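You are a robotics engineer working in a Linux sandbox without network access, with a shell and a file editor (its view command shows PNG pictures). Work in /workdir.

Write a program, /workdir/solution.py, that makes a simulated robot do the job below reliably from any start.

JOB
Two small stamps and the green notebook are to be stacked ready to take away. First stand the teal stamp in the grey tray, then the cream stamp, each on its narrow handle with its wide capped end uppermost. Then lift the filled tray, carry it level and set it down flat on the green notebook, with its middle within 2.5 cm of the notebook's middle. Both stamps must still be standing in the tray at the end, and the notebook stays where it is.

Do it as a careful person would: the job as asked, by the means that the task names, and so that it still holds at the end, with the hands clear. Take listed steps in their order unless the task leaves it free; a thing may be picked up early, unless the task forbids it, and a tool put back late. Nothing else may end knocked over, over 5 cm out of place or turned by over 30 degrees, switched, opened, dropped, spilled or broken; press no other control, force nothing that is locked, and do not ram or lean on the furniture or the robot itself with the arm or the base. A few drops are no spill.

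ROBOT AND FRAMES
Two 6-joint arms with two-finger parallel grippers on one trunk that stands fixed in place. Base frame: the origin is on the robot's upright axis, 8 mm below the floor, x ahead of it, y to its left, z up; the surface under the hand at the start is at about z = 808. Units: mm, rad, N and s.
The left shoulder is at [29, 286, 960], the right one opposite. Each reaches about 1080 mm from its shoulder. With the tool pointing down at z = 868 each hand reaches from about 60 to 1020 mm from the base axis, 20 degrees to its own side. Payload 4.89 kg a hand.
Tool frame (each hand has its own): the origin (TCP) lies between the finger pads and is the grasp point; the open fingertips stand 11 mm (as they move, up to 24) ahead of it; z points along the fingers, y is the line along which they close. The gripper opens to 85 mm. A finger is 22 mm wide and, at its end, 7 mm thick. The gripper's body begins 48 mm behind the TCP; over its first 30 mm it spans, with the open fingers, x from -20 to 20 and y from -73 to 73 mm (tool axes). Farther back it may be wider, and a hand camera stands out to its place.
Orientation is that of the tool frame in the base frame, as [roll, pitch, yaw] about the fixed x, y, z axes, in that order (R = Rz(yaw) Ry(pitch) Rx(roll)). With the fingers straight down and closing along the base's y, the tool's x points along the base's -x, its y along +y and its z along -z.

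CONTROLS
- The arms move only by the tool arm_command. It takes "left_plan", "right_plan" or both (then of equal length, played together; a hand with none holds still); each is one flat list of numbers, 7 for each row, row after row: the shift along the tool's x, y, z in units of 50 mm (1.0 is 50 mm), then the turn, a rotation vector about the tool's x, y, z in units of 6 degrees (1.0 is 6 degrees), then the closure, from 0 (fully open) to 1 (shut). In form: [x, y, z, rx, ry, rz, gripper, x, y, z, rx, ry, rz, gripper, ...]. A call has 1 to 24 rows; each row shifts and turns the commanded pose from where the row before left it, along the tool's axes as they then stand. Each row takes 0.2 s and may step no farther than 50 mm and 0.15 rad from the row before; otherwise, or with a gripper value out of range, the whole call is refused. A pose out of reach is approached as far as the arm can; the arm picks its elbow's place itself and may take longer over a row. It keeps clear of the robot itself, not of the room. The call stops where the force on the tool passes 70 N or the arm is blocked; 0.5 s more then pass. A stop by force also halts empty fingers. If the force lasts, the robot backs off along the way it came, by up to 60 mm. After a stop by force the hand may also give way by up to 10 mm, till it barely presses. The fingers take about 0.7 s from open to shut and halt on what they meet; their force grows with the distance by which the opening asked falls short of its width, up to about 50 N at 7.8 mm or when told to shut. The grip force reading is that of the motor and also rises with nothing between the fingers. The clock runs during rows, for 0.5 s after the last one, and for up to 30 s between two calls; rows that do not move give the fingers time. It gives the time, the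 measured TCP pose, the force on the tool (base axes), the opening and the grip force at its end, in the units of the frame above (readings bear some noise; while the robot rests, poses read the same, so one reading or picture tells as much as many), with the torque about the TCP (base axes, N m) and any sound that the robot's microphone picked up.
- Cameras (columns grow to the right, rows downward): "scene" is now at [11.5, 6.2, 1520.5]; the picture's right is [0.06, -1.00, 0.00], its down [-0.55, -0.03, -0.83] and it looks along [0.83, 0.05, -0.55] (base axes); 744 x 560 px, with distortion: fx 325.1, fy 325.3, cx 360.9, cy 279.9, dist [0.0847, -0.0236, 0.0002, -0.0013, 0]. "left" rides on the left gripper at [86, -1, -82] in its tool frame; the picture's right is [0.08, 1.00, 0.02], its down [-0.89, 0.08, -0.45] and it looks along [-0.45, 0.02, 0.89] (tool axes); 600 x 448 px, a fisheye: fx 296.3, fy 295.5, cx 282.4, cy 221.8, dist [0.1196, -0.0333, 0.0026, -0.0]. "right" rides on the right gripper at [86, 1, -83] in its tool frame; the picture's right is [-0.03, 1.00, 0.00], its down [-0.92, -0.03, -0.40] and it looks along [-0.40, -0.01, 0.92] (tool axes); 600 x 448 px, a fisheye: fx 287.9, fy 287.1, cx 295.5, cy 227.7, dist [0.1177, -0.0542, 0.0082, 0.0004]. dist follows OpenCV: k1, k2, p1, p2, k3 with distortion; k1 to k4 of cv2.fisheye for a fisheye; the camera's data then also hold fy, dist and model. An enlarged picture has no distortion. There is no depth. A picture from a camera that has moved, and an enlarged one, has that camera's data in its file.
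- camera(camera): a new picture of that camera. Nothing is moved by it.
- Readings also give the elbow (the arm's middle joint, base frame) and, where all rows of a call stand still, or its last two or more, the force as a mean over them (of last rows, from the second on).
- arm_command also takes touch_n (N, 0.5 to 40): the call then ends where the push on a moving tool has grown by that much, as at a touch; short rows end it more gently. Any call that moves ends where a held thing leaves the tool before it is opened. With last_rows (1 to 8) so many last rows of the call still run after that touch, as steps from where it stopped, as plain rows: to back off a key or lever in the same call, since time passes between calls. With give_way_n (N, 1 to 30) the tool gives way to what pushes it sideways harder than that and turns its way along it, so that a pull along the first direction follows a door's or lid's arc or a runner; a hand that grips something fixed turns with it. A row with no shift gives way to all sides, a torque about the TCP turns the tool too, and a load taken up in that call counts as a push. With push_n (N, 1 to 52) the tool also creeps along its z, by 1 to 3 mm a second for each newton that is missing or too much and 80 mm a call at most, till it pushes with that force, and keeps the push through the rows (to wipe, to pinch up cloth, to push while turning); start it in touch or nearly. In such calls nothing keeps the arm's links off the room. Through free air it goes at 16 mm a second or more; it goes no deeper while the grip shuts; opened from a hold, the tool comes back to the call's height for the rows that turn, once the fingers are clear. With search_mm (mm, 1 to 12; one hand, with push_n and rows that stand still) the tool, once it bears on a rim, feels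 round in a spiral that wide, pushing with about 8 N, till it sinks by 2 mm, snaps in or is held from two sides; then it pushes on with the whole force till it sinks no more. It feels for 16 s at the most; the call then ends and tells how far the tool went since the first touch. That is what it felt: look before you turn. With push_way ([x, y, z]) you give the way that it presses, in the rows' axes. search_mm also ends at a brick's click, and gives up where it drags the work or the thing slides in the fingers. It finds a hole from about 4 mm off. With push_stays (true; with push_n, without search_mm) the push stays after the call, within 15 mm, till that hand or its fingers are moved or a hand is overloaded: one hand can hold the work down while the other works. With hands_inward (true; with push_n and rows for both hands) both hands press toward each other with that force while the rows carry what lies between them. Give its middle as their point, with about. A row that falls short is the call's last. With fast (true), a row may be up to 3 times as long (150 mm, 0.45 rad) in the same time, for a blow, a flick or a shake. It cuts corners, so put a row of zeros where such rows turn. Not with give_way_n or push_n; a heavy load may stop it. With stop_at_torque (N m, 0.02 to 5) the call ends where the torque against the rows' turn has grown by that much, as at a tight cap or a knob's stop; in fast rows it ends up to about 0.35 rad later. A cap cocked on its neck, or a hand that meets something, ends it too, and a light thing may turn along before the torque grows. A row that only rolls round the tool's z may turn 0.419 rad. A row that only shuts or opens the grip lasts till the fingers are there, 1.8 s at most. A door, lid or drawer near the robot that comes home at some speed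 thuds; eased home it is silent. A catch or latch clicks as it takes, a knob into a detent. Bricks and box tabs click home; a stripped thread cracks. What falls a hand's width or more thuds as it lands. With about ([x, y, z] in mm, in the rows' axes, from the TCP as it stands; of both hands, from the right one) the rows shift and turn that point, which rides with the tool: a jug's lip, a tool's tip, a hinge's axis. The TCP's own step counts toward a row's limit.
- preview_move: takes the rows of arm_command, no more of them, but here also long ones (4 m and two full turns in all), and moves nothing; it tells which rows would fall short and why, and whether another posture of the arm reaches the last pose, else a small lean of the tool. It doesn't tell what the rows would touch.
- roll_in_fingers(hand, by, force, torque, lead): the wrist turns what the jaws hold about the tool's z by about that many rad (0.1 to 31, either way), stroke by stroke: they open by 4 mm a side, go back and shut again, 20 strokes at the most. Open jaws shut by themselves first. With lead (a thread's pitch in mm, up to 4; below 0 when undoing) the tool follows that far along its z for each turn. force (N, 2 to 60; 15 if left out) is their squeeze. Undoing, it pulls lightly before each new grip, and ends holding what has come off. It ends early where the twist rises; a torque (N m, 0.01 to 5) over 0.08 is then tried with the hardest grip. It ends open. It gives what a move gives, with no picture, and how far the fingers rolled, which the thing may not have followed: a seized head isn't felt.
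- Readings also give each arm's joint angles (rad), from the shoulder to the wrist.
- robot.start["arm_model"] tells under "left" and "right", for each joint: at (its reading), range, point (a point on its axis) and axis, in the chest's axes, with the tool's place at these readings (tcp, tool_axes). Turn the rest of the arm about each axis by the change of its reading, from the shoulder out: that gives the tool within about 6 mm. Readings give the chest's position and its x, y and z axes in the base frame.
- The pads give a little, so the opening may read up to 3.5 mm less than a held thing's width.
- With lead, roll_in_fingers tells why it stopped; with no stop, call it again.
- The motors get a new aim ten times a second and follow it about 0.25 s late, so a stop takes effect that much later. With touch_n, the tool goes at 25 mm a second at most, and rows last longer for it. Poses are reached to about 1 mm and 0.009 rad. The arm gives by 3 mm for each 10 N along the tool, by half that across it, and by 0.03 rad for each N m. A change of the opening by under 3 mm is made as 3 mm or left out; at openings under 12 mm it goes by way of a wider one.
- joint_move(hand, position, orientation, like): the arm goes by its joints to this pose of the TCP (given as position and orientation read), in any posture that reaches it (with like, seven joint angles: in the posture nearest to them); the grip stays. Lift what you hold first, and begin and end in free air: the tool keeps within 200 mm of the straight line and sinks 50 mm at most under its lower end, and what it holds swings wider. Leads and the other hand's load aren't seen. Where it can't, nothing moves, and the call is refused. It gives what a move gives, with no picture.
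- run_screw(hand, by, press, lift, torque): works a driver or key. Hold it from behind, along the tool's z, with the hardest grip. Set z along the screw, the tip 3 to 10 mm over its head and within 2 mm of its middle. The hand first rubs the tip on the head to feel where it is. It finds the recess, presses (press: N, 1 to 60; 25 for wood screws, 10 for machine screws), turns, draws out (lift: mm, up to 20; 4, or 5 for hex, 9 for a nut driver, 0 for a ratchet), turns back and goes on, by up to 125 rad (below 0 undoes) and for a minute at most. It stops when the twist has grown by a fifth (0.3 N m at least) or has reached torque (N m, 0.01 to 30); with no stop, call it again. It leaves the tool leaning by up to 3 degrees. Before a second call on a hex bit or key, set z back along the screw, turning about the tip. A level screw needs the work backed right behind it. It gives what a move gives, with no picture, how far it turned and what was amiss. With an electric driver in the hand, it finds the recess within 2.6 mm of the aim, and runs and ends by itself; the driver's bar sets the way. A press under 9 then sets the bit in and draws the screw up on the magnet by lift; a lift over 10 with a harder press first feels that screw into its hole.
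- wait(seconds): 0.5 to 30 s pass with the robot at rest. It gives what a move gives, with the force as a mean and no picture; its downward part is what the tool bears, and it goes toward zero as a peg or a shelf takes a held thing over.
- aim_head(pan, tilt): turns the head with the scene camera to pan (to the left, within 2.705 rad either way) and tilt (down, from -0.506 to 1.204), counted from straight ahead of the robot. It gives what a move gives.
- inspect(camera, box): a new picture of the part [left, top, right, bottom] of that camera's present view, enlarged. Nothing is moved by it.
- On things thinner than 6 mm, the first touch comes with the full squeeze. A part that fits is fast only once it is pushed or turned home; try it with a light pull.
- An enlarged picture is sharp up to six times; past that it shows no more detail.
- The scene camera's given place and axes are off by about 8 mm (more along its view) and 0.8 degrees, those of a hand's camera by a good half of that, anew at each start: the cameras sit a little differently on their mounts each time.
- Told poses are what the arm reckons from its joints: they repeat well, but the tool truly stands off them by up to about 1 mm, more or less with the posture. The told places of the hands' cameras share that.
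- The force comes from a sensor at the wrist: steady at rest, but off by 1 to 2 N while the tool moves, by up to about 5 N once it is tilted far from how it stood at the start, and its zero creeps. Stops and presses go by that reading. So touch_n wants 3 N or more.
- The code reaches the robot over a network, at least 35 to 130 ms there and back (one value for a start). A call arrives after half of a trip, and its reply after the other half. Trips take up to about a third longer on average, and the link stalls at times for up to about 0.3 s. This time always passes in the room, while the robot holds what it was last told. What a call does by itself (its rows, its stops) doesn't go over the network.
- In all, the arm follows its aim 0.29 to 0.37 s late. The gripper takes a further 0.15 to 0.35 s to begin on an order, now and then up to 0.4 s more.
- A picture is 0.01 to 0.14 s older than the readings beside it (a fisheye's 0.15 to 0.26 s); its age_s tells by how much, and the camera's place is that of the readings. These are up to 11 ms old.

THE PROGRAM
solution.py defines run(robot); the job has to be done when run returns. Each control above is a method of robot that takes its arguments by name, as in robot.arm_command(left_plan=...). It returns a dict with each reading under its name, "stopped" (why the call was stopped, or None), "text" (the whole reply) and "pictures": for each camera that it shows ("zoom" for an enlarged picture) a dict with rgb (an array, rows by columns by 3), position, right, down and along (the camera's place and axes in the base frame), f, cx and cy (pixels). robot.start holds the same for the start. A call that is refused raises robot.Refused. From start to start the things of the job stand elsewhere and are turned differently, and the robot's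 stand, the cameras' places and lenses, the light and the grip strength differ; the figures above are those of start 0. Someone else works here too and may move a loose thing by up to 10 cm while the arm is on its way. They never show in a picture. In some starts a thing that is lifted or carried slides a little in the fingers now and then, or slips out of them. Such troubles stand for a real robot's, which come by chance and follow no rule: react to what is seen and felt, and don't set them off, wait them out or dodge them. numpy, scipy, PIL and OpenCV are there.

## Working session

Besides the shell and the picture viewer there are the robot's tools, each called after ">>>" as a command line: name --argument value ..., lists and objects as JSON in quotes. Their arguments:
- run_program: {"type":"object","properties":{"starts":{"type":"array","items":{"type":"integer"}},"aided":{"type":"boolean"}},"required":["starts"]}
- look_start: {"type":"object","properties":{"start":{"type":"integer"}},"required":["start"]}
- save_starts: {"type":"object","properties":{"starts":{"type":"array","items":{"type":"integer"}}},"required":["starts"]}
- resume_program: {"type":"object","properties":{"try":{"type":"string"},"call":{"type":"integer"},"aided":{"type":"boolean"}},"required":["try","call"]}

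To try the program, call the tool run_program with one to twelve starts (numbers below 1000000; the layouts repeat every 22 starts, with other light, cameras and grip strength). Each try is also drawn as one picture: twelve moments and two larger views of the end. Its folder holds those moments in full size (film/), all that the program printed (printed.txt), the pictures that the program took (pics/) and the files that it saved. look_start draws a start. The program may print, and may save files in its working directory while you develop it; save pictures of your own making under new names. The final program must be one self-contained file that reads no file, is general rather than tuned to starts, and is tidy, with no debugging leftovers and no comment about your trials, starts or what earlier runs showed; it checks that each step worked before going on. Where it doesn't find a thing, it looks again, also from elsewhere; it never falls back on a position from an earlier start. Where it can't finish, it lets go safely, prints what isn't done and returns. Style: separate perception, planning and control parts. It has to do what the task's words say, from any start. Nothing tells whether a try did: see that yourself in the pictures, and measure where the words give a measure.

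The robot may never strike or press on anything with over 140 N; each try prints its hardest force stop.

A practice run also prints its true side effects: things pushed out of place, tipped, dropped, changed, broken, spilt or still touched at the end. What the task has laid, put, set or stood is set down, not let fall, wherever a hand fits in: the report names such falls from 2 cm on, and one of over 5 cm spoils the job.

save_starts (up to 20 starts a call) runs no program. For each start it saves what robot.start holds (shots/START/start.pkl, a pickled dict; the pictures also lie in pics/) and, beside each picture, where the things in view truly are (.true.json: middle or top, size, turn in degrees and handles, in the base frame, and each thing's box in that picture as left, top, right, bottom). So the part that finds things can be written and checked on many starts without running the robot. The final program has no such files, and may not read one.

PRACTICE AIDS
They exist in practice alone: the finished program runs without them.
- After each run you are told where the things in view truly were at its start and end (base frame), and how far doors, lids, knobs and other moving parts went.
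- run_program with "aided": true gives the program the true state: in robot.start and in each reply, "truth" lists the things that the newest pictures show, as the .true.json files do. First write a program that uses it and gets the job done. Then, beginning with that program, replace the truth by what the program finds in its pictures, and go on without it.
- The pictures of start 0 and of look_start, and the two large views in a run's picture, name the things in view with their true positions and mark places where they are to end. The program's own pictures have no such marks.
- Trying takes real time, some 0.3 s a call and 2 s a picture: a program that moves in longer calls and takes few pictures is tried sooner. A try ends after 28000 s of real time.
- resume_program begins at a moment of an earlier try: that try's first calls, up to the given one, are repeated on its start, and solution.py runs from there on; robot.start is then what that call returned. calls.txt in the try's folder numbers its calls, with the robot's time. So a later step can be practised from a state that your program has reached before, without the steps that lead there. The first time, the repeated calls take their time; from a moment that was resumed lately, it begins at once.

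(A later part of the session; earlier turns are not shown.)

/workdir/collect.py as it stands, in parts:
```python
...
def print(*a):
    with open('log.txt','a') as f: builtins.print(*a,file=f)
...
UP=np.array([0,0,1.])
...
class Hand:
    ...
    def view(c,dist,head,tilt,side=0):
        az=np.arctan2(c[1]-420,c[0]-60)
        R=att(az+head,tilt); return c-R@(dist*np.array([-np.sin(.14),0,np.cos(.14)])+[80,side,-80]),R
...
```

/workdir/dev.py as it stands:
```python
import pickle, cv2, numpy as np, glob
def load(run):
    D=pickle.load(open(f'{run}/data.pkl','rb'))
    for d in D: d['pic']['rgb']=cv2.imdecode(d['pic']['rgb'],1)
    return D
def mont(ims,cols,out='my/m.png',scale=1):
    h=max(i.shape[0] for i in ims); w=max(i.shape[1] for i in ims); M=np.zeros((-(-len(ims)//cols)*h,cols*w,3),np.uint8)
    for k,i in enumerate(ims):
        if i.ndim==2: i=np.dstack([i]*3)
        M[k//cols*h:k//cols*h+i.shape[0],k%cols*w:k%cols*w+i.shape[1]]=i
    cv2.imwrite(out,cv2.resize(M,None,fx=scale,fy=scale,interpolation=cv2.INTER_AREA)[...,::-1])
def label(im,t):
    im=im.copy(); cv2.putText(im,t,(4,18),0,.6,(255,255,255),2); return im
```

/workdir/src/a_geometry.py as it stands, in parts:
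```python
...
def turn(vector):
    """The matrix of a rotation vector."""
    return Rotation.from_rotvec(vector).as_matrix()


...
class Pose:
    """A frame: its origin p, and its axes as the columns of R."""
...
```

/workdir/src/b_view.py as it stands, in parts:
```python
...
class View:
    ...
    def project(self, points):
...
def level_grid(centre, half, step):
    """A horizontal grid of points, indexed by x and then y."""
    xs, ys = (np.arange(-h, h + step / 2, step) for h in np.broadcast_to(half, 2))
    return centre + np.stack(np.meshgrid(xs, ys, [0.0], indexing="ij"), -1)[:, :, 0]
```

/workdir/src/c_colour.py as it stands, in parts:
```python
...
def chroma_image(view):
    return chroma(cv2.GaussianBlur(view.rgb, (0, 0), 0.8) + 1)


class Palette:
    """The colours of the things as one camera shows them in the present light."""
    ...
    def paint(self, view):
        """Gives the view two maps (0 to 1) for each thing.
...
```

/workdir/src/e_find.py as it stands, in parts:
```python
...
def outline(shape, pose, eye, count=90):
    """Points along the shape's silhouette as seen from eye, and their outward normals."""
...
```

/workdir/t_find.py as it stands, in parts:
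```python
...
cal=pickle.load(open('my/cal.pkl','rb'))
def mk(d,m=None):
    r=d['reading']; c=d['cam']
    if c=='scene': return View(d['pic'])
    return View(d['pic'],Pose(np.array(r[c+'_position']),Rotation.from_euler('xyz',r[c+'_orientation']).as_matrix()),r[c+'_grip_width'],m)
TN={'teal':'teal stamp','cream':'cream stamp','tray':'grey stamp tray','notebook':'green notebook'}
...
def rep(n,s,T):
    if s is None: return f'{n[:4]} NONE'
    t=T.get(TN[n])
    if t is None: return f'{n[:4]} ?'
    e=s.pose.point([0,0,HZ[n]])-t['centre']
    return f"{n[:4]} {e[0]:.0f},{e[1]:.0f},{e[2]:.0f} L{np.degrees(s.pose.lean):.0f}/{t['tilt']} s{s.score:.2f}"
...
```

View /workdir/start0/pics/000_scene.png

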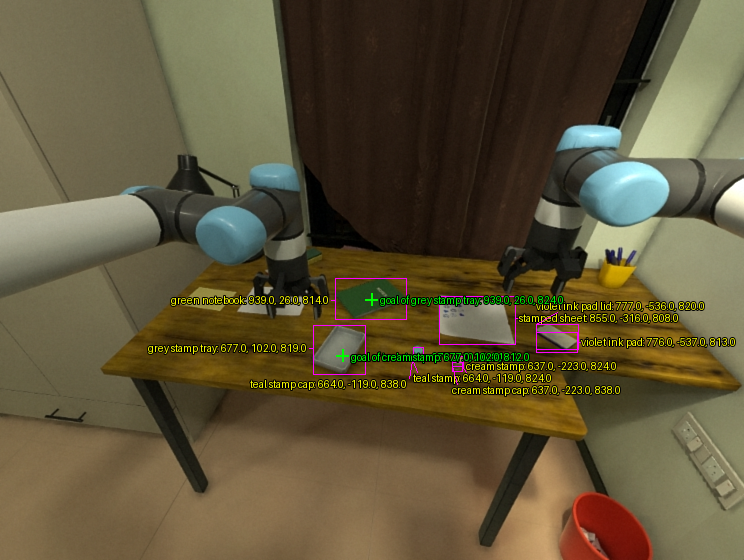

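```bash
cd /workdir && python -c "
from dev import *
D=load('runs/007_start4')
print([d['tag'] for d in D])
sel=[d for d in D if d['tag'] in ('cal','nb','teal stamp','hover teal stamp','down teal stamp','over cream stamp','filled','pinch','held','hand')]
sel=sel[:1]+sel[2:3]+sel[4:6]+sel[7:8]+sel[9:13]+sel[14:15]+sel[16:]
mont([label(d['pic']['rgb'],d['tag']) for d in sel],4,scale=.75)
"; cat runs/007_start4/log.txt | cut -c1-200 | tail -40
```

```text
['park', 'park', 'park', 'cal', 'cal', 'cal', 'cal', 'cal', 'nb', 'nb', 'tray', 'tray', 'teal stamp', 'teal stamp', 'hover teal stamp', 'down teal stamp', 'over teal stamp', 'cream stamp', 'cream stamp', 'hover cream stamp', 'down cream stamp', 'over cream stamp', 'filled', 'filled', 'pinch', 'held', 'held', 'dropped', 'dropped', 'hand']
         teal  [686.0, 98.0, 847.0] y-55.0 t0 | cream [673.0, -121.0, 813.0] y-70.0 t0 | grey  [650.0, 100.0, 808.0] y-95.0 t0 | green [893.0, 89.0, 803.0] y-13.0 t0
 49.3 touch    [682.4, 97.7, 841.8] err [-0.6  0.6  4.7] [ 0.    -0.003  0.007] F [-0.5, 0.0, 0.1] T [0.02, -0.07, -0.01] w 26.0 gf 20.6 stopped in row 23 (left hand): the force on the tool changed by
         teal  [686.0, 98.0, 817.0] y-55.0 t0 | cream [673.0, -121.0, 813.0] y-70.0 t0 | grey  [650.0, 100.0, 808.0] y-95.0 t0 | green [893.0, 89.0, 803.0] y-13.0 t0
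 51.6 grip     [682.4, 97.7, 841.7] err [ 0.   0.  -0.1] [-0.002  0.    -0.009] F [0.0, 0.1, -0.4] T [0.02, -0.01, -0.01] w 43.9 gf 0.2  
         teal  [686.0, 98.0, 817.0] y-54.0 t0 | cream [673.0, -121.0, 813.0] y-70.0 t0 | grey  [650.0, 100.0, 808.0] y-95.0 t0 | green [893.0, 89.0, 803.0] y-13.0 t0
 53.5 up       [682.2, 98.0, 901.5] err [-0.2  0.3 -0.3] [-0.002  0.001 -0.009] F [-0.8, -0.5, -0.9] T [0.07, -0.12, -0.01] w 43.9 gf 0.1  
 55.8 move     [730.0, -103.8, 913.6] err [ 0.7  0.2 -0. ] [ 0.003 -0.001 -0.002] F [0.0, -0.1, -0.8] T [-0.01, -0.01, -0.03] w 43.9 gf 0.2  
 57.3 move     [664.9, -178.8, 914.0] err [1.8 0.2 0.4] [ 0.001 -0.001 -0.002] F [-0.2, 0.3, -0.9] T [-0.05, -0.04, -0.03] w 43.9 gf 0.0  
 58.7 move     [671.3, -119.2, 877.8] err [0.6 0.2 0.2] [ 0.005  0.002 -0.008] F [-0.2, -0.3, -0.5] T [0.05, -0.06, -0.01] w 60.1 gf 0.0  
 60.3 move     [671.9, -119.2, 837.6] err [ 1.2  0.2 -0. ] [ 0.005  0.004 -0.008] F [-0.4, -0.3, -0.4] T [0.05, -0.05, -0.02] w 60.1 gf 0.0  
 63.1 grip     [671.9, -119.2, 837.8] err [1.2 0.2 0.2] [ 0.005  0.004 -0.008] F [-0.4, -0.4, -0.4] T [0.04, -0.05, -0.02] w 25.6 gf 20.1  
         teal  [686.0, 98.0, 817.0] y-54.0 t0 | cream [674.0, -120.0, 813.0] y-69.0 t0 | grey  [650.0, 100.0, 808.0] y-95.0 t0 | green [893.0, 89.0, 803.0] y-13.0 t0
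 64.8 lift     [671.8, -119.0, 871.6] err [ 1.1  0.4 -0. ] [ 0.005  0.004 -0.008] F [-0.4, 0.0, -1.6] T [-0.03, -0.1, -0.04] w 25.6 gf 20.1  
         teal  [686.0, 98.0, 817.0] y-54.0 t0 | cream [673.0, -120.0, 847.0] y-69.0 t0 | grey  [650.0, 100.0, 808.0] y-95.0 t0 | green [893.0, 89.0, 803.0] y-13.0 t0
 68.7 carry    [610.8, 102.5, 871.6] err [-0.5 -0.9 -0. ] [ 0.     0.002 -0.005] F [0.0, -0.6, -0.5] T [0.12, 0.0, 0.0] w 25.6 gf 20.5  
         teal  [686.0, 98.0, 817.0] y-54.0 t0 | cream [613.0, 103.0, 847.0] y-40.0 t0 | grey  [650.0, 100.0, 808.0] y-95.0 t0 | green [893.0, 89.0, 803.0] y-13.0 t0
 74.0 touch    [610.9, 102.7, 841.6] err [-0.4 -0.7  4.5] [ 0.001  0.002 -0.003] F [-0.1, 0.2, 0.4] T [0.02, -0.01, -0.02] w 25.6 gf 20.8 stopped in row 23 (left hand): the force on the tool changed b
         teal  [686.0, 98.0, 817.0] y-54.0 t0 | cream [613.0, 103.0, 817.0] y-40.0 t0 | grey  [650.0, 100.0, 808.0] y-95.0 t0 | green [893.0, 89.0, 803.0] y-13.0 t0
 76.3 grip     [610.9, 102.7, 841.6] err [0. 0. 0.] [0. 0. 0.] F [-0.5, -0.2, -0.4] T [0.07, -0.05, -0.01] w 44.5 gf 0.1  
 78.2 up       [610.5, 102.9, 901.4] err [-0.4  0.2 -0.2] [0. 0. 0.] F [-0.4, 0.1, -0.7] T [0.0, -0.06, -0.03] w 44.5 gf 0.1  
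 80.1 move     [692.1, 134.7, 941.7] err [-0.1  0.7 -0.2] [0.005 0.001 0.001] F [-0.5, 0.0, -0.8] T [-0.01, -0.09, -0.03] w 44.5 gf 0.0  
 81.7 move     [644.8, 46.3, 941.8] err [ 0.2  0.2 -0.1] [-0.    -0.001 -0.003] F [-0.2, 0.5, -0.8] T [-0.09, -0.04, -0.03] w 44.5 gf 0.0  
 83.8 hover    [645.9, 149.5, 889.5] err [-0.4  0.5  0.2] [-0.001 -0.    -0.003] F [-0.3, 0.0, -1.3] T [0.04, -0.08, -0.04] w 24.4 gf 0.0  
 86.1 down     [646.0, 149.7, 831.8] err [-0.3  0.7 -0.5] [-0.001 -0.    -0.003] F [-0.3, 0.9, -1.3] T [-0.07, -0.08, -0.11] w 24.4 gf 0.1  
 88.3 touch    [645.8, 149.6, 826.9] err [-0.5  0.6  4.6] [-0.001 -0.    -0.003] F [0.3, 0.5, -0.6] T [-0.03, -0.02, -0.06] w 24.4 gf 0.0 stopped in row 8 (left hand): the force on the tool changed by
 89.4 move     [645.8, 149.6, 828.1] err [ 0.   0.  -0.3] [0. 0. 0.] F [-0.3, 0.0, -0.9] T [0.04, -0.06, -0.03] w 24.4 gf 0.1  
 91.5 grip     [645.8, 149.6, 828.1] err [ 0.   0.  -0.3] [0. 0. 0.] F [0.3, 0.4, -1.1] T [0.0, 0.01, -0.06] w 2.9 gf 30.2  
         teal  [686.0, 99.0, 817.0] y-54.0 t0 | cream [613.0, 104.0, 817.0] y-40.0 t0 | grey  [650.0, 101.0, 808.0] y-95.0 t0 | green [893.0, 89.0, 803.0] y-13.0 t0
 93.5 lift     [646.0, 149.7, 858.1] err [ 0.2  0.1 -0.3] [0.    0.    0.002] F [-0.1, -0.1, -2.2] T [0.07, -0.07, -0.06] w 2.9 gf 30.3  
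         teal  [686.0, 99.0, 847.0] y-54.0 t0 | cream [613.0, 104.0, 847.0] y-40.0 t0 | grey  [650.0, 101.0, 838.0] y-95.0 t0 | green [893.0, 89.0, 803.0] y-13.0 t0
 97.3 carry    [817.0, 141.0, 858.4] err [ 0.5 -1.1  0. ] [-0.005  0.004 -0.003] F [0.2, 0.7, -2.0] T [-0.06, -0.05, -0.09] w 2.9 gf 30.4  
         teal  [845.0, 83.0, 847.0] y-67.0 t0 | cream [775.0, 104.0, 847.0] y-53.0 t0 | grey  [811.0, 93.0, 838.0] y-108.0 t0 | green [893.0, 89.0, 803.0] y-13.0 t0
 99.2 grip     [817.0, 141.0, 858.4] err [ 0.5 -1.1  0. ] [-0.001  0.002  0.005] F [-0.1, 0.5, -1.0] T [-0.05, -0.05, -0.1] w 12.0 gf 0.0  
         teal  [788.0, 97.0, 822.0] y-122.0 t96 | cream [746.0, 106.0, 819.0] y-46.0 t9 | grey  [809.0, 93.0, 820.0] y-108.0 t9 | green [893.0, 89.0, 803.0] y-13.0 t0
102.0 up       [816.5, 141.1, 928.6] err [ 0.  -1.   0.2] [-0.001  0.002  0.005] F [0.9, -0.2, -1.4] T [0.03, 0.04, -0.06] w 12.0 gf 0.1  
103.7 move     [848.3, 130.4, 941.1] err [ 0.1 -0.  -0.8] [-0.001  0.001  0.004] F [-0.5, 0.0, -0.5] T [-0.01, -0.07, -0.02] w 12.0 gf 0.1  
105.2 move     [808.9, 38.4, 941.7] err [ 0.7 -0.4 -0.2] [-0.003 -0.     0.004] F [-0.2, -0.3, -0.8] T [0.05, -0.03, -0.02] w 12.0 gf 0.0  
108.0 move     [560.6, -0.3, 999.9] err [ 0.6 -0.3 -0.1] [-0.002 -0.     0.003] F [-0.2, -0.6, -0.6] T [0.08, -0.04, -0.02] w 30.0 gf 0.1  
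112.1 move     [429.4, -260.2, 1150.0] err [-0.6 -0.2  0. ] [ 0.004 -0.002  0.   ] F [0.9, 0.6, 0.3] T [-0.1, 0.11, 0.11] w 85.2 gf 0.1  
         teal  [788.0, 97.0, 822.0] y-122.0 t96 | cream [746.0, 106.0, 819.0] y-46.0 t9 | grey  [809.0, 93.0, 820.0] y-108.0 t9 | green [893.0, 89.0, 803.0] y-13.0 t0
```

View /workdir/my/m.png

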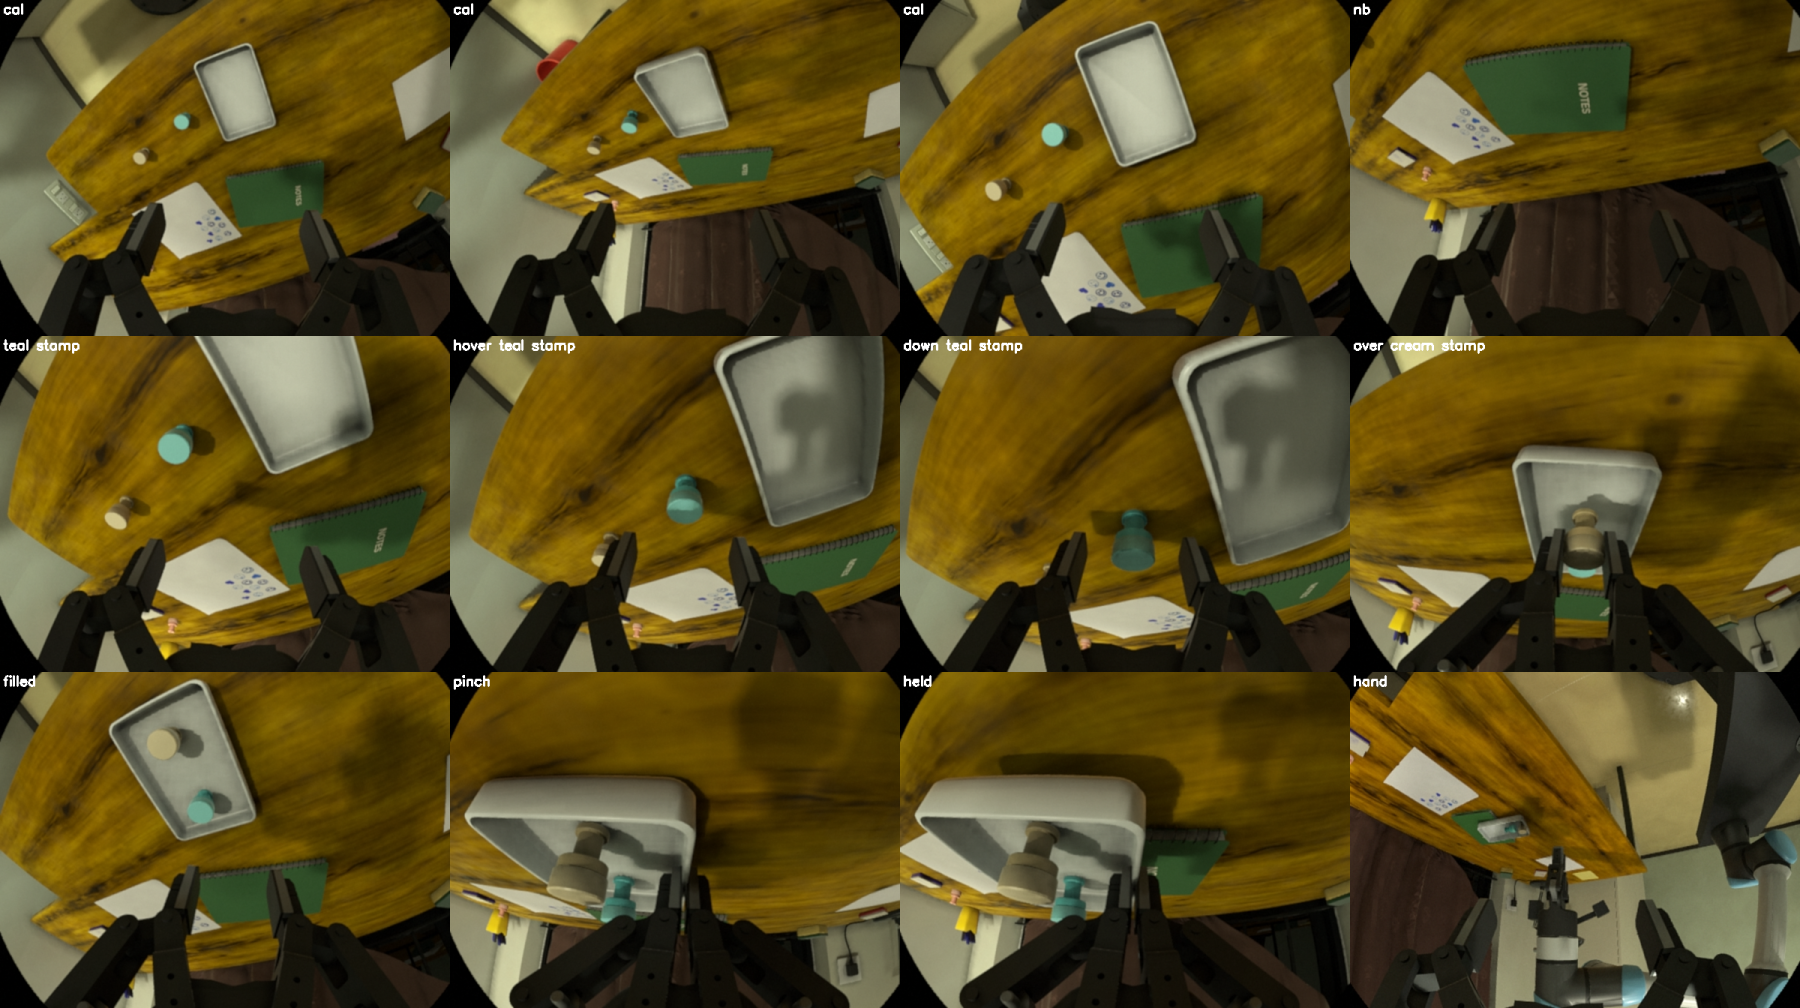

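```bash
cd /workdir && for d in runs/006_*; do echo $d $(grep -E "teal .*grey" $d/printed.txt | tail -1 | sed 's/.*| grey/grey/'); done; grep -h -B3 -A1 "left the tool" runs/006_*/printed.txt runs/007_*/log.txt | cut -c1-260; ls runs/006_start0
```

```text
runs/006_start0
runs/006_start1
runs/006_start10
runs/006_start11
runs/006_start12
runs/006_start2
runs/006_start4
runs/006_start5
runs/006_start6
runs/006_start7
runs/006_start8
runs/006_start9
         teal  [551.0, 102.0, 827.0] y-53.0 t0 | cream [479.0, 112.0, 827.0] y-79.0 t0 | grey  [515.0, 107.0, 818.0] y-98.0 t0 | green [839.0, 6.0, 814.0] y28.0 t0
 93.9 lift     [512.2, 156.6, 868.8] err [-0.1 -0.2 -0.3] [-0.002  0.     0.   ] F [0.4, 1.1, -0.1] T [-0.14, 0.14, -0.04] w 2.7 gf 51.9  
         teal  [551.0, 103.0, 858.0] y-53.0 t0 | cream [479.0, 112.0, 858.0] y-79.0 t0 | grey  [515.0, 107.0, 849.0] y-98.0 t0 | green [839.0, 6.0, 814.0] y28.0 t0
 95.6 carry    [545.5, 146.6, 869.5] err [-231.1   69.2    0.4] [-0.119  0.004 -0.201] F [0.3, 1.2, 0.2] T [-0.19, 0.06, -0.07] w 0.0 gf 43.0 stopped in row 6 (left hand): the held thing left the tool; the commanded pose is now the measured one ['stopped in ro
         teal  [563.0, 66.0, 827.0] y-65.0 t0 | cream [491.0, 75.0, 827.0] y-84.0 t0 | grey  [529.0, 107.0, 818.0] y-99.0 t0 | green [839.0, 6.0, 814.0] y28.0 t0
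calls.txt
film
film.png
log.txt
pics
printed.txt
solution.py
```

```bash
cd /workdir && cat > t_tray.py <<'E'
from t_find import *
def paint2(pal,view,mix):
    image=chroma_image(view); C=pal.colours
    gap=lambda cs: np.min([np.linalg.norm(image-c,axis=2) for c in cs],0)
    white,wood=C['tray'][0],C['wood'][0]; green=C['notebook'][0]
    own=gap([white,(1-mix)*white+mix*wood,(1-mix/2)*white+mix/2*wood]); other=gap(C['wood']+C['notebook']+C['teal'])
    l=np.clip(0.5+3.5*(other/(own+other+1e-6)-.5),0,1)
    view.likeness['tray']=cv2.morphologyEx(l,cv2.MORPH_OPEN,np.ones((5,5)))
for run in sorted(glob.glob('runs/007_*')):
    D=load(run); m=Pose(*cal[run][:2]); z=cal[run][2]; area=level_grid(np.array([750,100,800.]),(250,400),8)
    pal=Palette(mk(D[3]),area); print(run)
    for mix in (None,.25,.4):
        q=[]
        for tag in ('tray','filled','dropped','over cream stamp','pinch','held0','held'):
            ds=[d for d in D if d['tag']==tag.strip('0')]
            if tag=='held0': ds=ds[:1]
            if tag=='held': ds=ds[1:]
            vs=[pal.paint(mk(d,m)) for d in ds]; T=ds[-1]['truth']; t=T[TN['tray']]
            if mix: [paint2(pal,v,mix) for v in vs]
            p=Pose(np.array(t['centre'])-11*UP+[3,-2,6*('held' in tag)],turn(np.radians(t['yaw']+90)*UP))
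            q.append(rep('tray',fit('tray',p,vs,FLAT if 'over' in tag else FREE),T)[5:])
        print('  ',mix,' | '.join(q))
E
python t_tray.py
```

```text
runs/007_start10
   None -0,-0,-2 L1/0 s1.00 | 0,-0,-1 L0/0 s1.00 | 2,-1,-1 L1/0 s0.86 | 4,-1,-0 L0/0 s0.79 | 8,-0,-0 L1/0 s0.58 | 1,-1,3 L5/0 s0.52 | 2,-2,0 L4/1 s0.53
   0.25 -0,-0,-1 L1/0 s0.99 | 0,-0,-1 L0/0 s1.00 | 2,-1,-2 L0/0 s0.88 | 1,-0,0 L0/0 s0.88 | 2,-0,0 L0/0 s0.78 | 2,-1,1 L1/0 s0.77 | 1,-0,1 L2/1 s0.90
   0.4 -0,-0,-1 L1/0 s0.98 | 0,-0,-1 L0/0 s0.99 | 2,-1,-2 L0/0 s0.87 | 1,-0,0 L0/0 s0.86 | 1,-0,1 L0/0 s0.75 | 1,-1,1 L1/0 s0.75 | 1,-0,1 L2/1 s0.88
runs/007_start11
   None 1,-1,-1 L1/0 s0.96 | 1,-2,-0 L1/0 s0.93 | 1,-3,-2 L0/0 s0.98 | 3,0,-0 L0/0 s0.67 | 7,0,-0 L1/0 s0.55 | 5,2,1 L1/0 s0.59 | 7,-0,2 L1/1 s0.57
   0.25 1,-1,-1 L1/0 s0.99 | 1,-2,1 L1/0 s1.00 | 0,-2,-2 L1/0 s0.97 | 2,0,0 L0/0 s0.83 | 4,-0,1 L0/0 s0.95 | 3,0,1 L1/0 s0.95 | 2,-2,2 L1/1 s0.94
   0.4 1,-1,-1 L1/0 s0.99 | 0,-2,1 L1/0 s1.00 | 0,-2,-2 L1/0 s0.96 | 2,0,0 L0/0 s0.82 | 4,-0,1 L0/0 s0.95 | 3,0,2 L1/0 s0.93 | 2,-2,2 L1/1 s0.94
runs/007_start12
   None -1,0,-3 L3/0 s0.99 | -0,1,-1 L2/0 s1.00 | 0,1,-2 L1/0 s0.99 | 2,-0,-0 L0/0 s0.75 | 8,-2,-2 L0/0 s0.67 | 7,-3,1 L6/0 s0.43 | -12,7,12 L8/1 s0.59
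   0.25 -1,0,-3 L2/0 s0.82 | -0,1,-1 L2/0 s0.96 | -0,1,-2 L1/0 s0.98 | 1,0,0 L0/0 s0.83 | 2,-0,-1 L1/0 s0.96 | 1,-0,-1 L0/0 s0.77 | -13,2,9 L6/1 s0.62
   0.4 -1,0,-3 L2/0 s0.74 | -0,1,-1 L2/0 s0.94 | -0,1,-2 L1/0 s0.98 | 1,0,0 L0/0 s0.83 | 2,-0,-1 L1/0 s0.98 | 1,-0,-1 L0/0 s0.71 | -0,1,1 L2/1 s0.66
runs/007_start20
   None -1,-1,-0 L1/0 s0.87 | 0,-1,-0 L1/0 s0.85 | -1,-1,-1 L1/0 s0.77 | 2,-1,-0 L0/0 s0.91 | 5,-0,-1 L0/0 s0.72 | 4,0,-1 L1/0 s0.73 | 4,-2,-1 L0/0 s0.71
   0.25 -1,-1,1 L1/0 s0.71 | 0,-1,1 L1/0 s0.71 | -1,-1,-0 L0/0 s0.70 | 0,-1,0 L0/0 s0.57 | 2,-1,-1 L1/0 s0.77 | 1,1,1 L2/0 s0.97 | 2,-1,0 L0/0 s0.68
   0.4 -1,-1,1 L1/0 s0.70 | 0,-1,2 L1/0 s0.71 | -1,-1,-0 L0/0 s0.69 | 0,-1,0 L0/0 s0.57 | 2,-1,-1 L1/0 s0.73 | 1,1,1 L2/0 s0.93 | 2,-1,0 L0/0 s0.67
runs/007_start3
   None -0,-1,0 L1/0 s0.90 | 0,-1,1 L1/0 s0.88 | 2,-2,-0 L1/0 s0.87 | 1,-1,-0 L0/0 s0.62 | 7,-4,-6 L5/0 s0.50 | 6,-2,-4 L4/0 s0.59 | -11,-3,-5 L19/0 s0.49
   0.25 -0,-1,1 L0/0 s1.00 | -0,-1,1 L0/0 s1.00 | 0,-2,0 L1/0 s0.84 | 2,-1,0 L0/0 s0.81 | 1,0,3 L3/0 s0.73 | 2,-0,2 L2/0 s0.67 | -9,1,5 L9/0 s0.39
   0.4 -0,-1,1 L0/0 s1.00 | -0,-1,1 L0/0 s1.00 | 0,-2,0 L1/0 s0.83 | 2,-1,0 L0/0 s0.81 | 2,0,2 L4/0 s0.73 | 2,-0,1 L2/0 s0.67 | -3,-0,9 L3/0 s0.55
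runs/007_start4
   None -0,-1,0 L2/0 s0.98 | 0,-1,1 L2/0 s0.95 | 0,-1,0 L11/9 s0.91 | 4,-1,-0 L0/0 s0.81 | 5,-9,-1 L4/0 s0.51 | 5,-9,2 L4/0 s0.36 | -1,3,8 L5/0 s0.46
   0.25 -0,-1,0 L1/0 s0.94 | 0,-1,1 L1/0 s0.99 | -0,-1,0 L9/9 s0.81 | 3,-1,0 L0/0 s0.78 | 2,-1,1 L0/0 s0.73 | 2,-1,2 L1/0 s0.67 | -11,-1,10 L5/0 s0.65
   0.4 -0,-1,0 L1/0 s0.91 | 0,-1,1 L1/0 s0.97 | -0,-1,0 L9/9 s0.79 | 3,-1,0 L0/0 s0.77 | 2,-1,1 L0/0 s0.68 | 2,-0,3 L1/0 s0.63 | -11,-1,10 L4/0 s0.59
runs/007_start6
   None 0,0,0 L1/0 s0.88 | 1,1,-0 L0/0 s0.87 | 2,1,-0 L1/0 s0.89 | 3,2,0 L0/0 s0.86 | 6,1,-1 L1/0 s0.60 | 5,0,0 L0/0 s0.62 | 3,-1,2 L2/0 s0.57
   0.25 0,0,1 L1/0 s0.99 | 0,0,1 L1/0 s1.00 | 1,1,-0 L1/0 s0.89 | 2,2,0 L0/0 s0.82 | -6,0,11 L3/0 s0.99 | 3,2,6 L7/0 s0.75 | -8,4,11 L4/0 s0.77
   0.4 0,0,1 L1/0 s0.99 | 0,0,1 L1/0 s0.99 | 1,1,-0 L1/0 s0.88 | 2,2,0 L0/0 s0.80 | -6,0,11 L3/0 s0.99 | 3,2,6 L7/0 s0.74 | -8,4,11 L4/0 s0.71
runs/007_start8
   None -1,-1,-1 L4/0 s0.97 | -1,-1,-1 L2/0 s0.93 | -0,-1,-2 L1/0 s1.00 | 2,-1,-0 L0/0 s0.85 | 3,-1,-1 L1/0 s0.64 | 3,-0,-0 L2/0 s0.66 | 2,-11,5 L8/0 s0.36
   0.25 -1,-1,-1 L1/0 s0.80 | -1,-1,-0 L1/0 s0.87 | -1,-1,-2 L0/0 s0.97 | 1,-1,0 L0/0 s0.88 | 1,-0,-1 L0/0 s0.91 | 2,0,-0 L0/0 s0.97 | 2,-0,1 L1/0 s0.73
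   0.4 -1,-1,-1 L1/0 s0.75 | -1,-1,-0 L1/0 s0.84 | -1,-0,-1 L0/0 s0.96 | 1,-1,0 L0/0 s0.87 | 1,-1,-1 L0/0 s0.92 | 2,0,-0 L0/0 s0.95 | 1,-1,0 L1/0 s0.71
```

```bash
cd /workdir && cat > t_tray2.py <<'E'
exec(open('t_tray.py').read().split('for run in')[0])
ims=[]
for n,tag,k in ((20,'over cream stamp',0),(12,'tray',0),(3,'held',1),(4,'held',1),(6,'pinch',0)):
    run=f'runs/007_start{n}'; D=load(run); m=Pose(*cal[run][:2]); area=level_grid(np.array([750,100,800.]),(250,400),8)
    pal=Palette(mk(D[3]),area); d=[d for d in D if d['tag']==tag][k]; v=pal.paint(mk(d,m)); a=v.likeness['tray'].copy(); paint2(pal,v,.25)
    t=d['truth'][TN['tray']]; p=Pose(np.array(t['centre'])-11*UP,turn(np.radians(t['yaw']+90)*UP))
    im=d['pic']['rgb'].copy(); l=np.uint8(np.dstack([a,v.likeness['tray'],v.hidden*.5])*255)
    for q in v.project(outline(SHAPES['tray'],p,v.eye.p,200)[0]):
        for I in (im,l): cv2.circle(I,tuple(int(x) for x in q),1,(255,0,255),-1)
    ims+=[label(im,f'{n} {tag}'),l]
mont(ims,4,scale=.7)
E
python t_tray2.py
```

```text
(no output)
```

View /workdir/my/m.png

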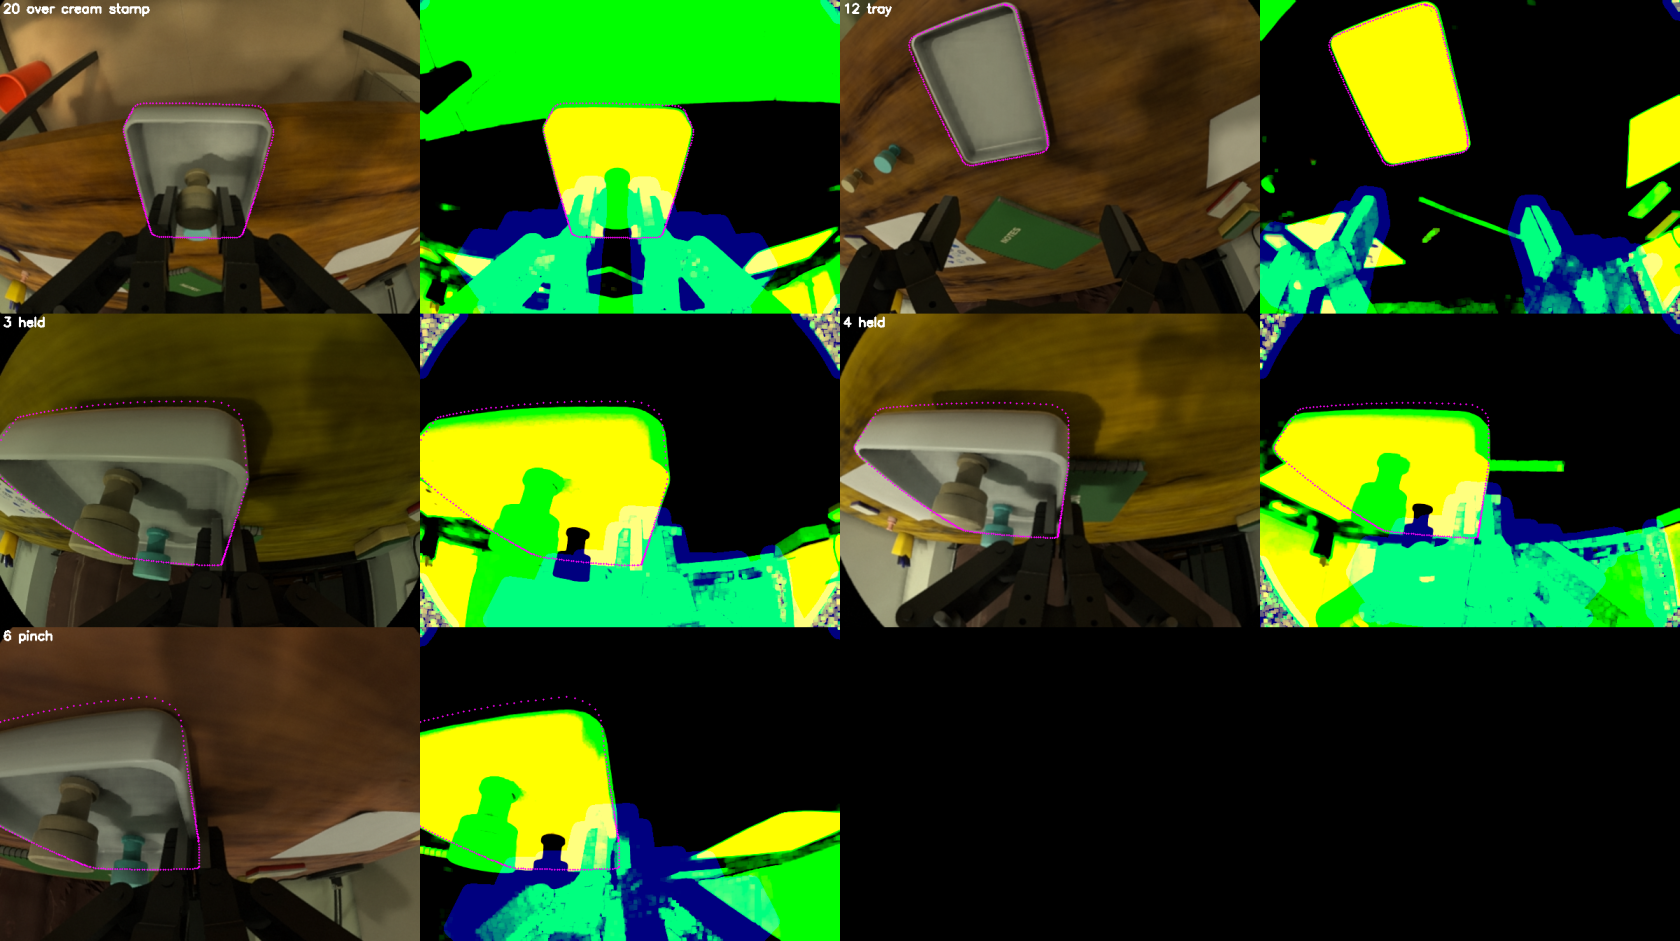

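```bash
cd /workdir && for d in runs/006_*; do echo $d $(grep -E "teal .*grey" $d/log.txt | tail -4 | sed 's/.*| grey//; s/| green.*/;/' | tr '\n' ' ') $(tail -3 $d/log.txt | grep -o "green.*" | tail -1); done; grep -h -B4 -A1 "left the tool" runs/006_*/log.txt | cut -c1-200
```

```text
runs/006_start0 [677.0, 102.0, 845.0] y-110.0 t0 ; [939.0, 27.0, 844.0] y-108.0 t0 ; [939.0, 27.0, 836.0] y-108.0 t0 ; [939.0, 27.0, 832.0] y-108.0 t0 ; green [939.0, 26.0, 814.0] y-147.0 t0
runs/006_start1 [1005.0, 40.0, 843.0] y-106.0 t0 ; [1005.0, 40.0, 834.0] y-106.0 t0 ; [1006.0, 40.0, 831.0] y-106.0 t0 ; [1005.0, 40.0, 830.0] y-106.0 t0 ; green [1005.0, 40.0, 813.0] y-105.0 t0
runs/006_start10 [993.0, 208.0, 824.0] y-97.0 t3 ; [993.0, 208.0, 817.0] y-97.0 t2 ; [993.0, 208.0, 814.0] y-97.0 t0 ; [993.0, 208.0, 814.0] y-97.0 t0 ; green [994.0, 208.0, 797.0] y126.0 t0
runs/006_start11 [884.0, 120.0, 830.0] y-104.0 t2 ; [885.0, 120.0, 828.0] y-104.0 t0 ; [885.0, 120.0, 828.0] y-104.0 t1 ; [885.0, 120.0, 827.0] y-104.0 t0 ; green [884.0, 118.0, 810.0] y-164.0 t0
runs/006_start12 [871.0, 35.0, 837.0] y-110.0 t0 ; [871.0, 35.0, 827.0] y-110.0 t0 ; [871.0, 35.0, 824.0] y-110.0 t0 ; [871.0, 35.0, 823.0] y-110.0 t0 ; green [871.0, 34.0, 806.0] y122.0 t0
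runs/006_start2 [909.0, 36.0, 827.0] y-108.0 t4 ; [909.0, 36.0, 823.0] y-108.0 t3 ; [910.0, 36.0, 823.0] y-108.0 t3 ; [909.0, 36.0, 818.0] y-109.0 t0 ; green [909.0, 36.0, 801.0] y112.0 t0
runs/006_start4 [650.0, 100.0, 834.0] y-95.0 t0 ; [894.0, 90.0, 833.0] y-105.0 t0 ; [894.0, 90.0, 824.0] y-105.0 t0 ; [893.0, 90.0, 821.0] y-106.0 t0 ; green [893.0, 89.0, 803.0] y-13.0 t0
runs/006_start5 [752.0, 226.0, 839.0] y-99.0 t0 ; [843.0, 67.0, 839.0] y-108.0 t0 ; [844.0, 66.0, 831.0] y-108.0 t0 ; [844.0, 66.0, 827.0] y-108.0 t0 ; green [843.0, 65.0, 809.0] y-73.0 t0
runs/006_start6 [766.0, 219.0, 830.0] y-69.0 t0 ; [987.0, 161.0, 832.0] y-100.0 t0 ; [987.0, 161.0, 822.0] y-100.0 t0 ; [987.0, 161.0, 817.0] y-100.0 t0 ; green [987.0, 163.0, 800.0] y3.0 t0
runs/006_start7 [725.0, 222.0, 835.0] y-80.0 t0 ; [937.0, 108.0, 834.0] y-104.0 t0 ; [937.0, 108.0, 825.0] y-104.0 t0 ; [938.0, 108.0, 822.0] y-104.0 t0 ; green [937.0, 108.0, 804.0] y10.0 t0
runs/006_start8 [786.0, 43.0, 839.0] y-112.0 t0 ; [786.0, 43.0, 830.0] y-111.0 t0 ; [786.0, 43.0, 827.0] y-111.0 t0 ; [786.0, 43.0, 826.0] y-111.0 t0 ; green [787.0, 43.0, 809.0] y94.0 t0
runs/006_start9 [842.0, 68.0, 837.0] y-106.0 t0 ; [886.0, 22.0, 837.0] y-110.0 t0 ; [886.0, 22.0, 829.0] y-110.0 t0 ; [886.0, 22.0, 825.0] y-110.0 t0 ; green [885.0, 22.0, 808.0] y135.0 t0
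```

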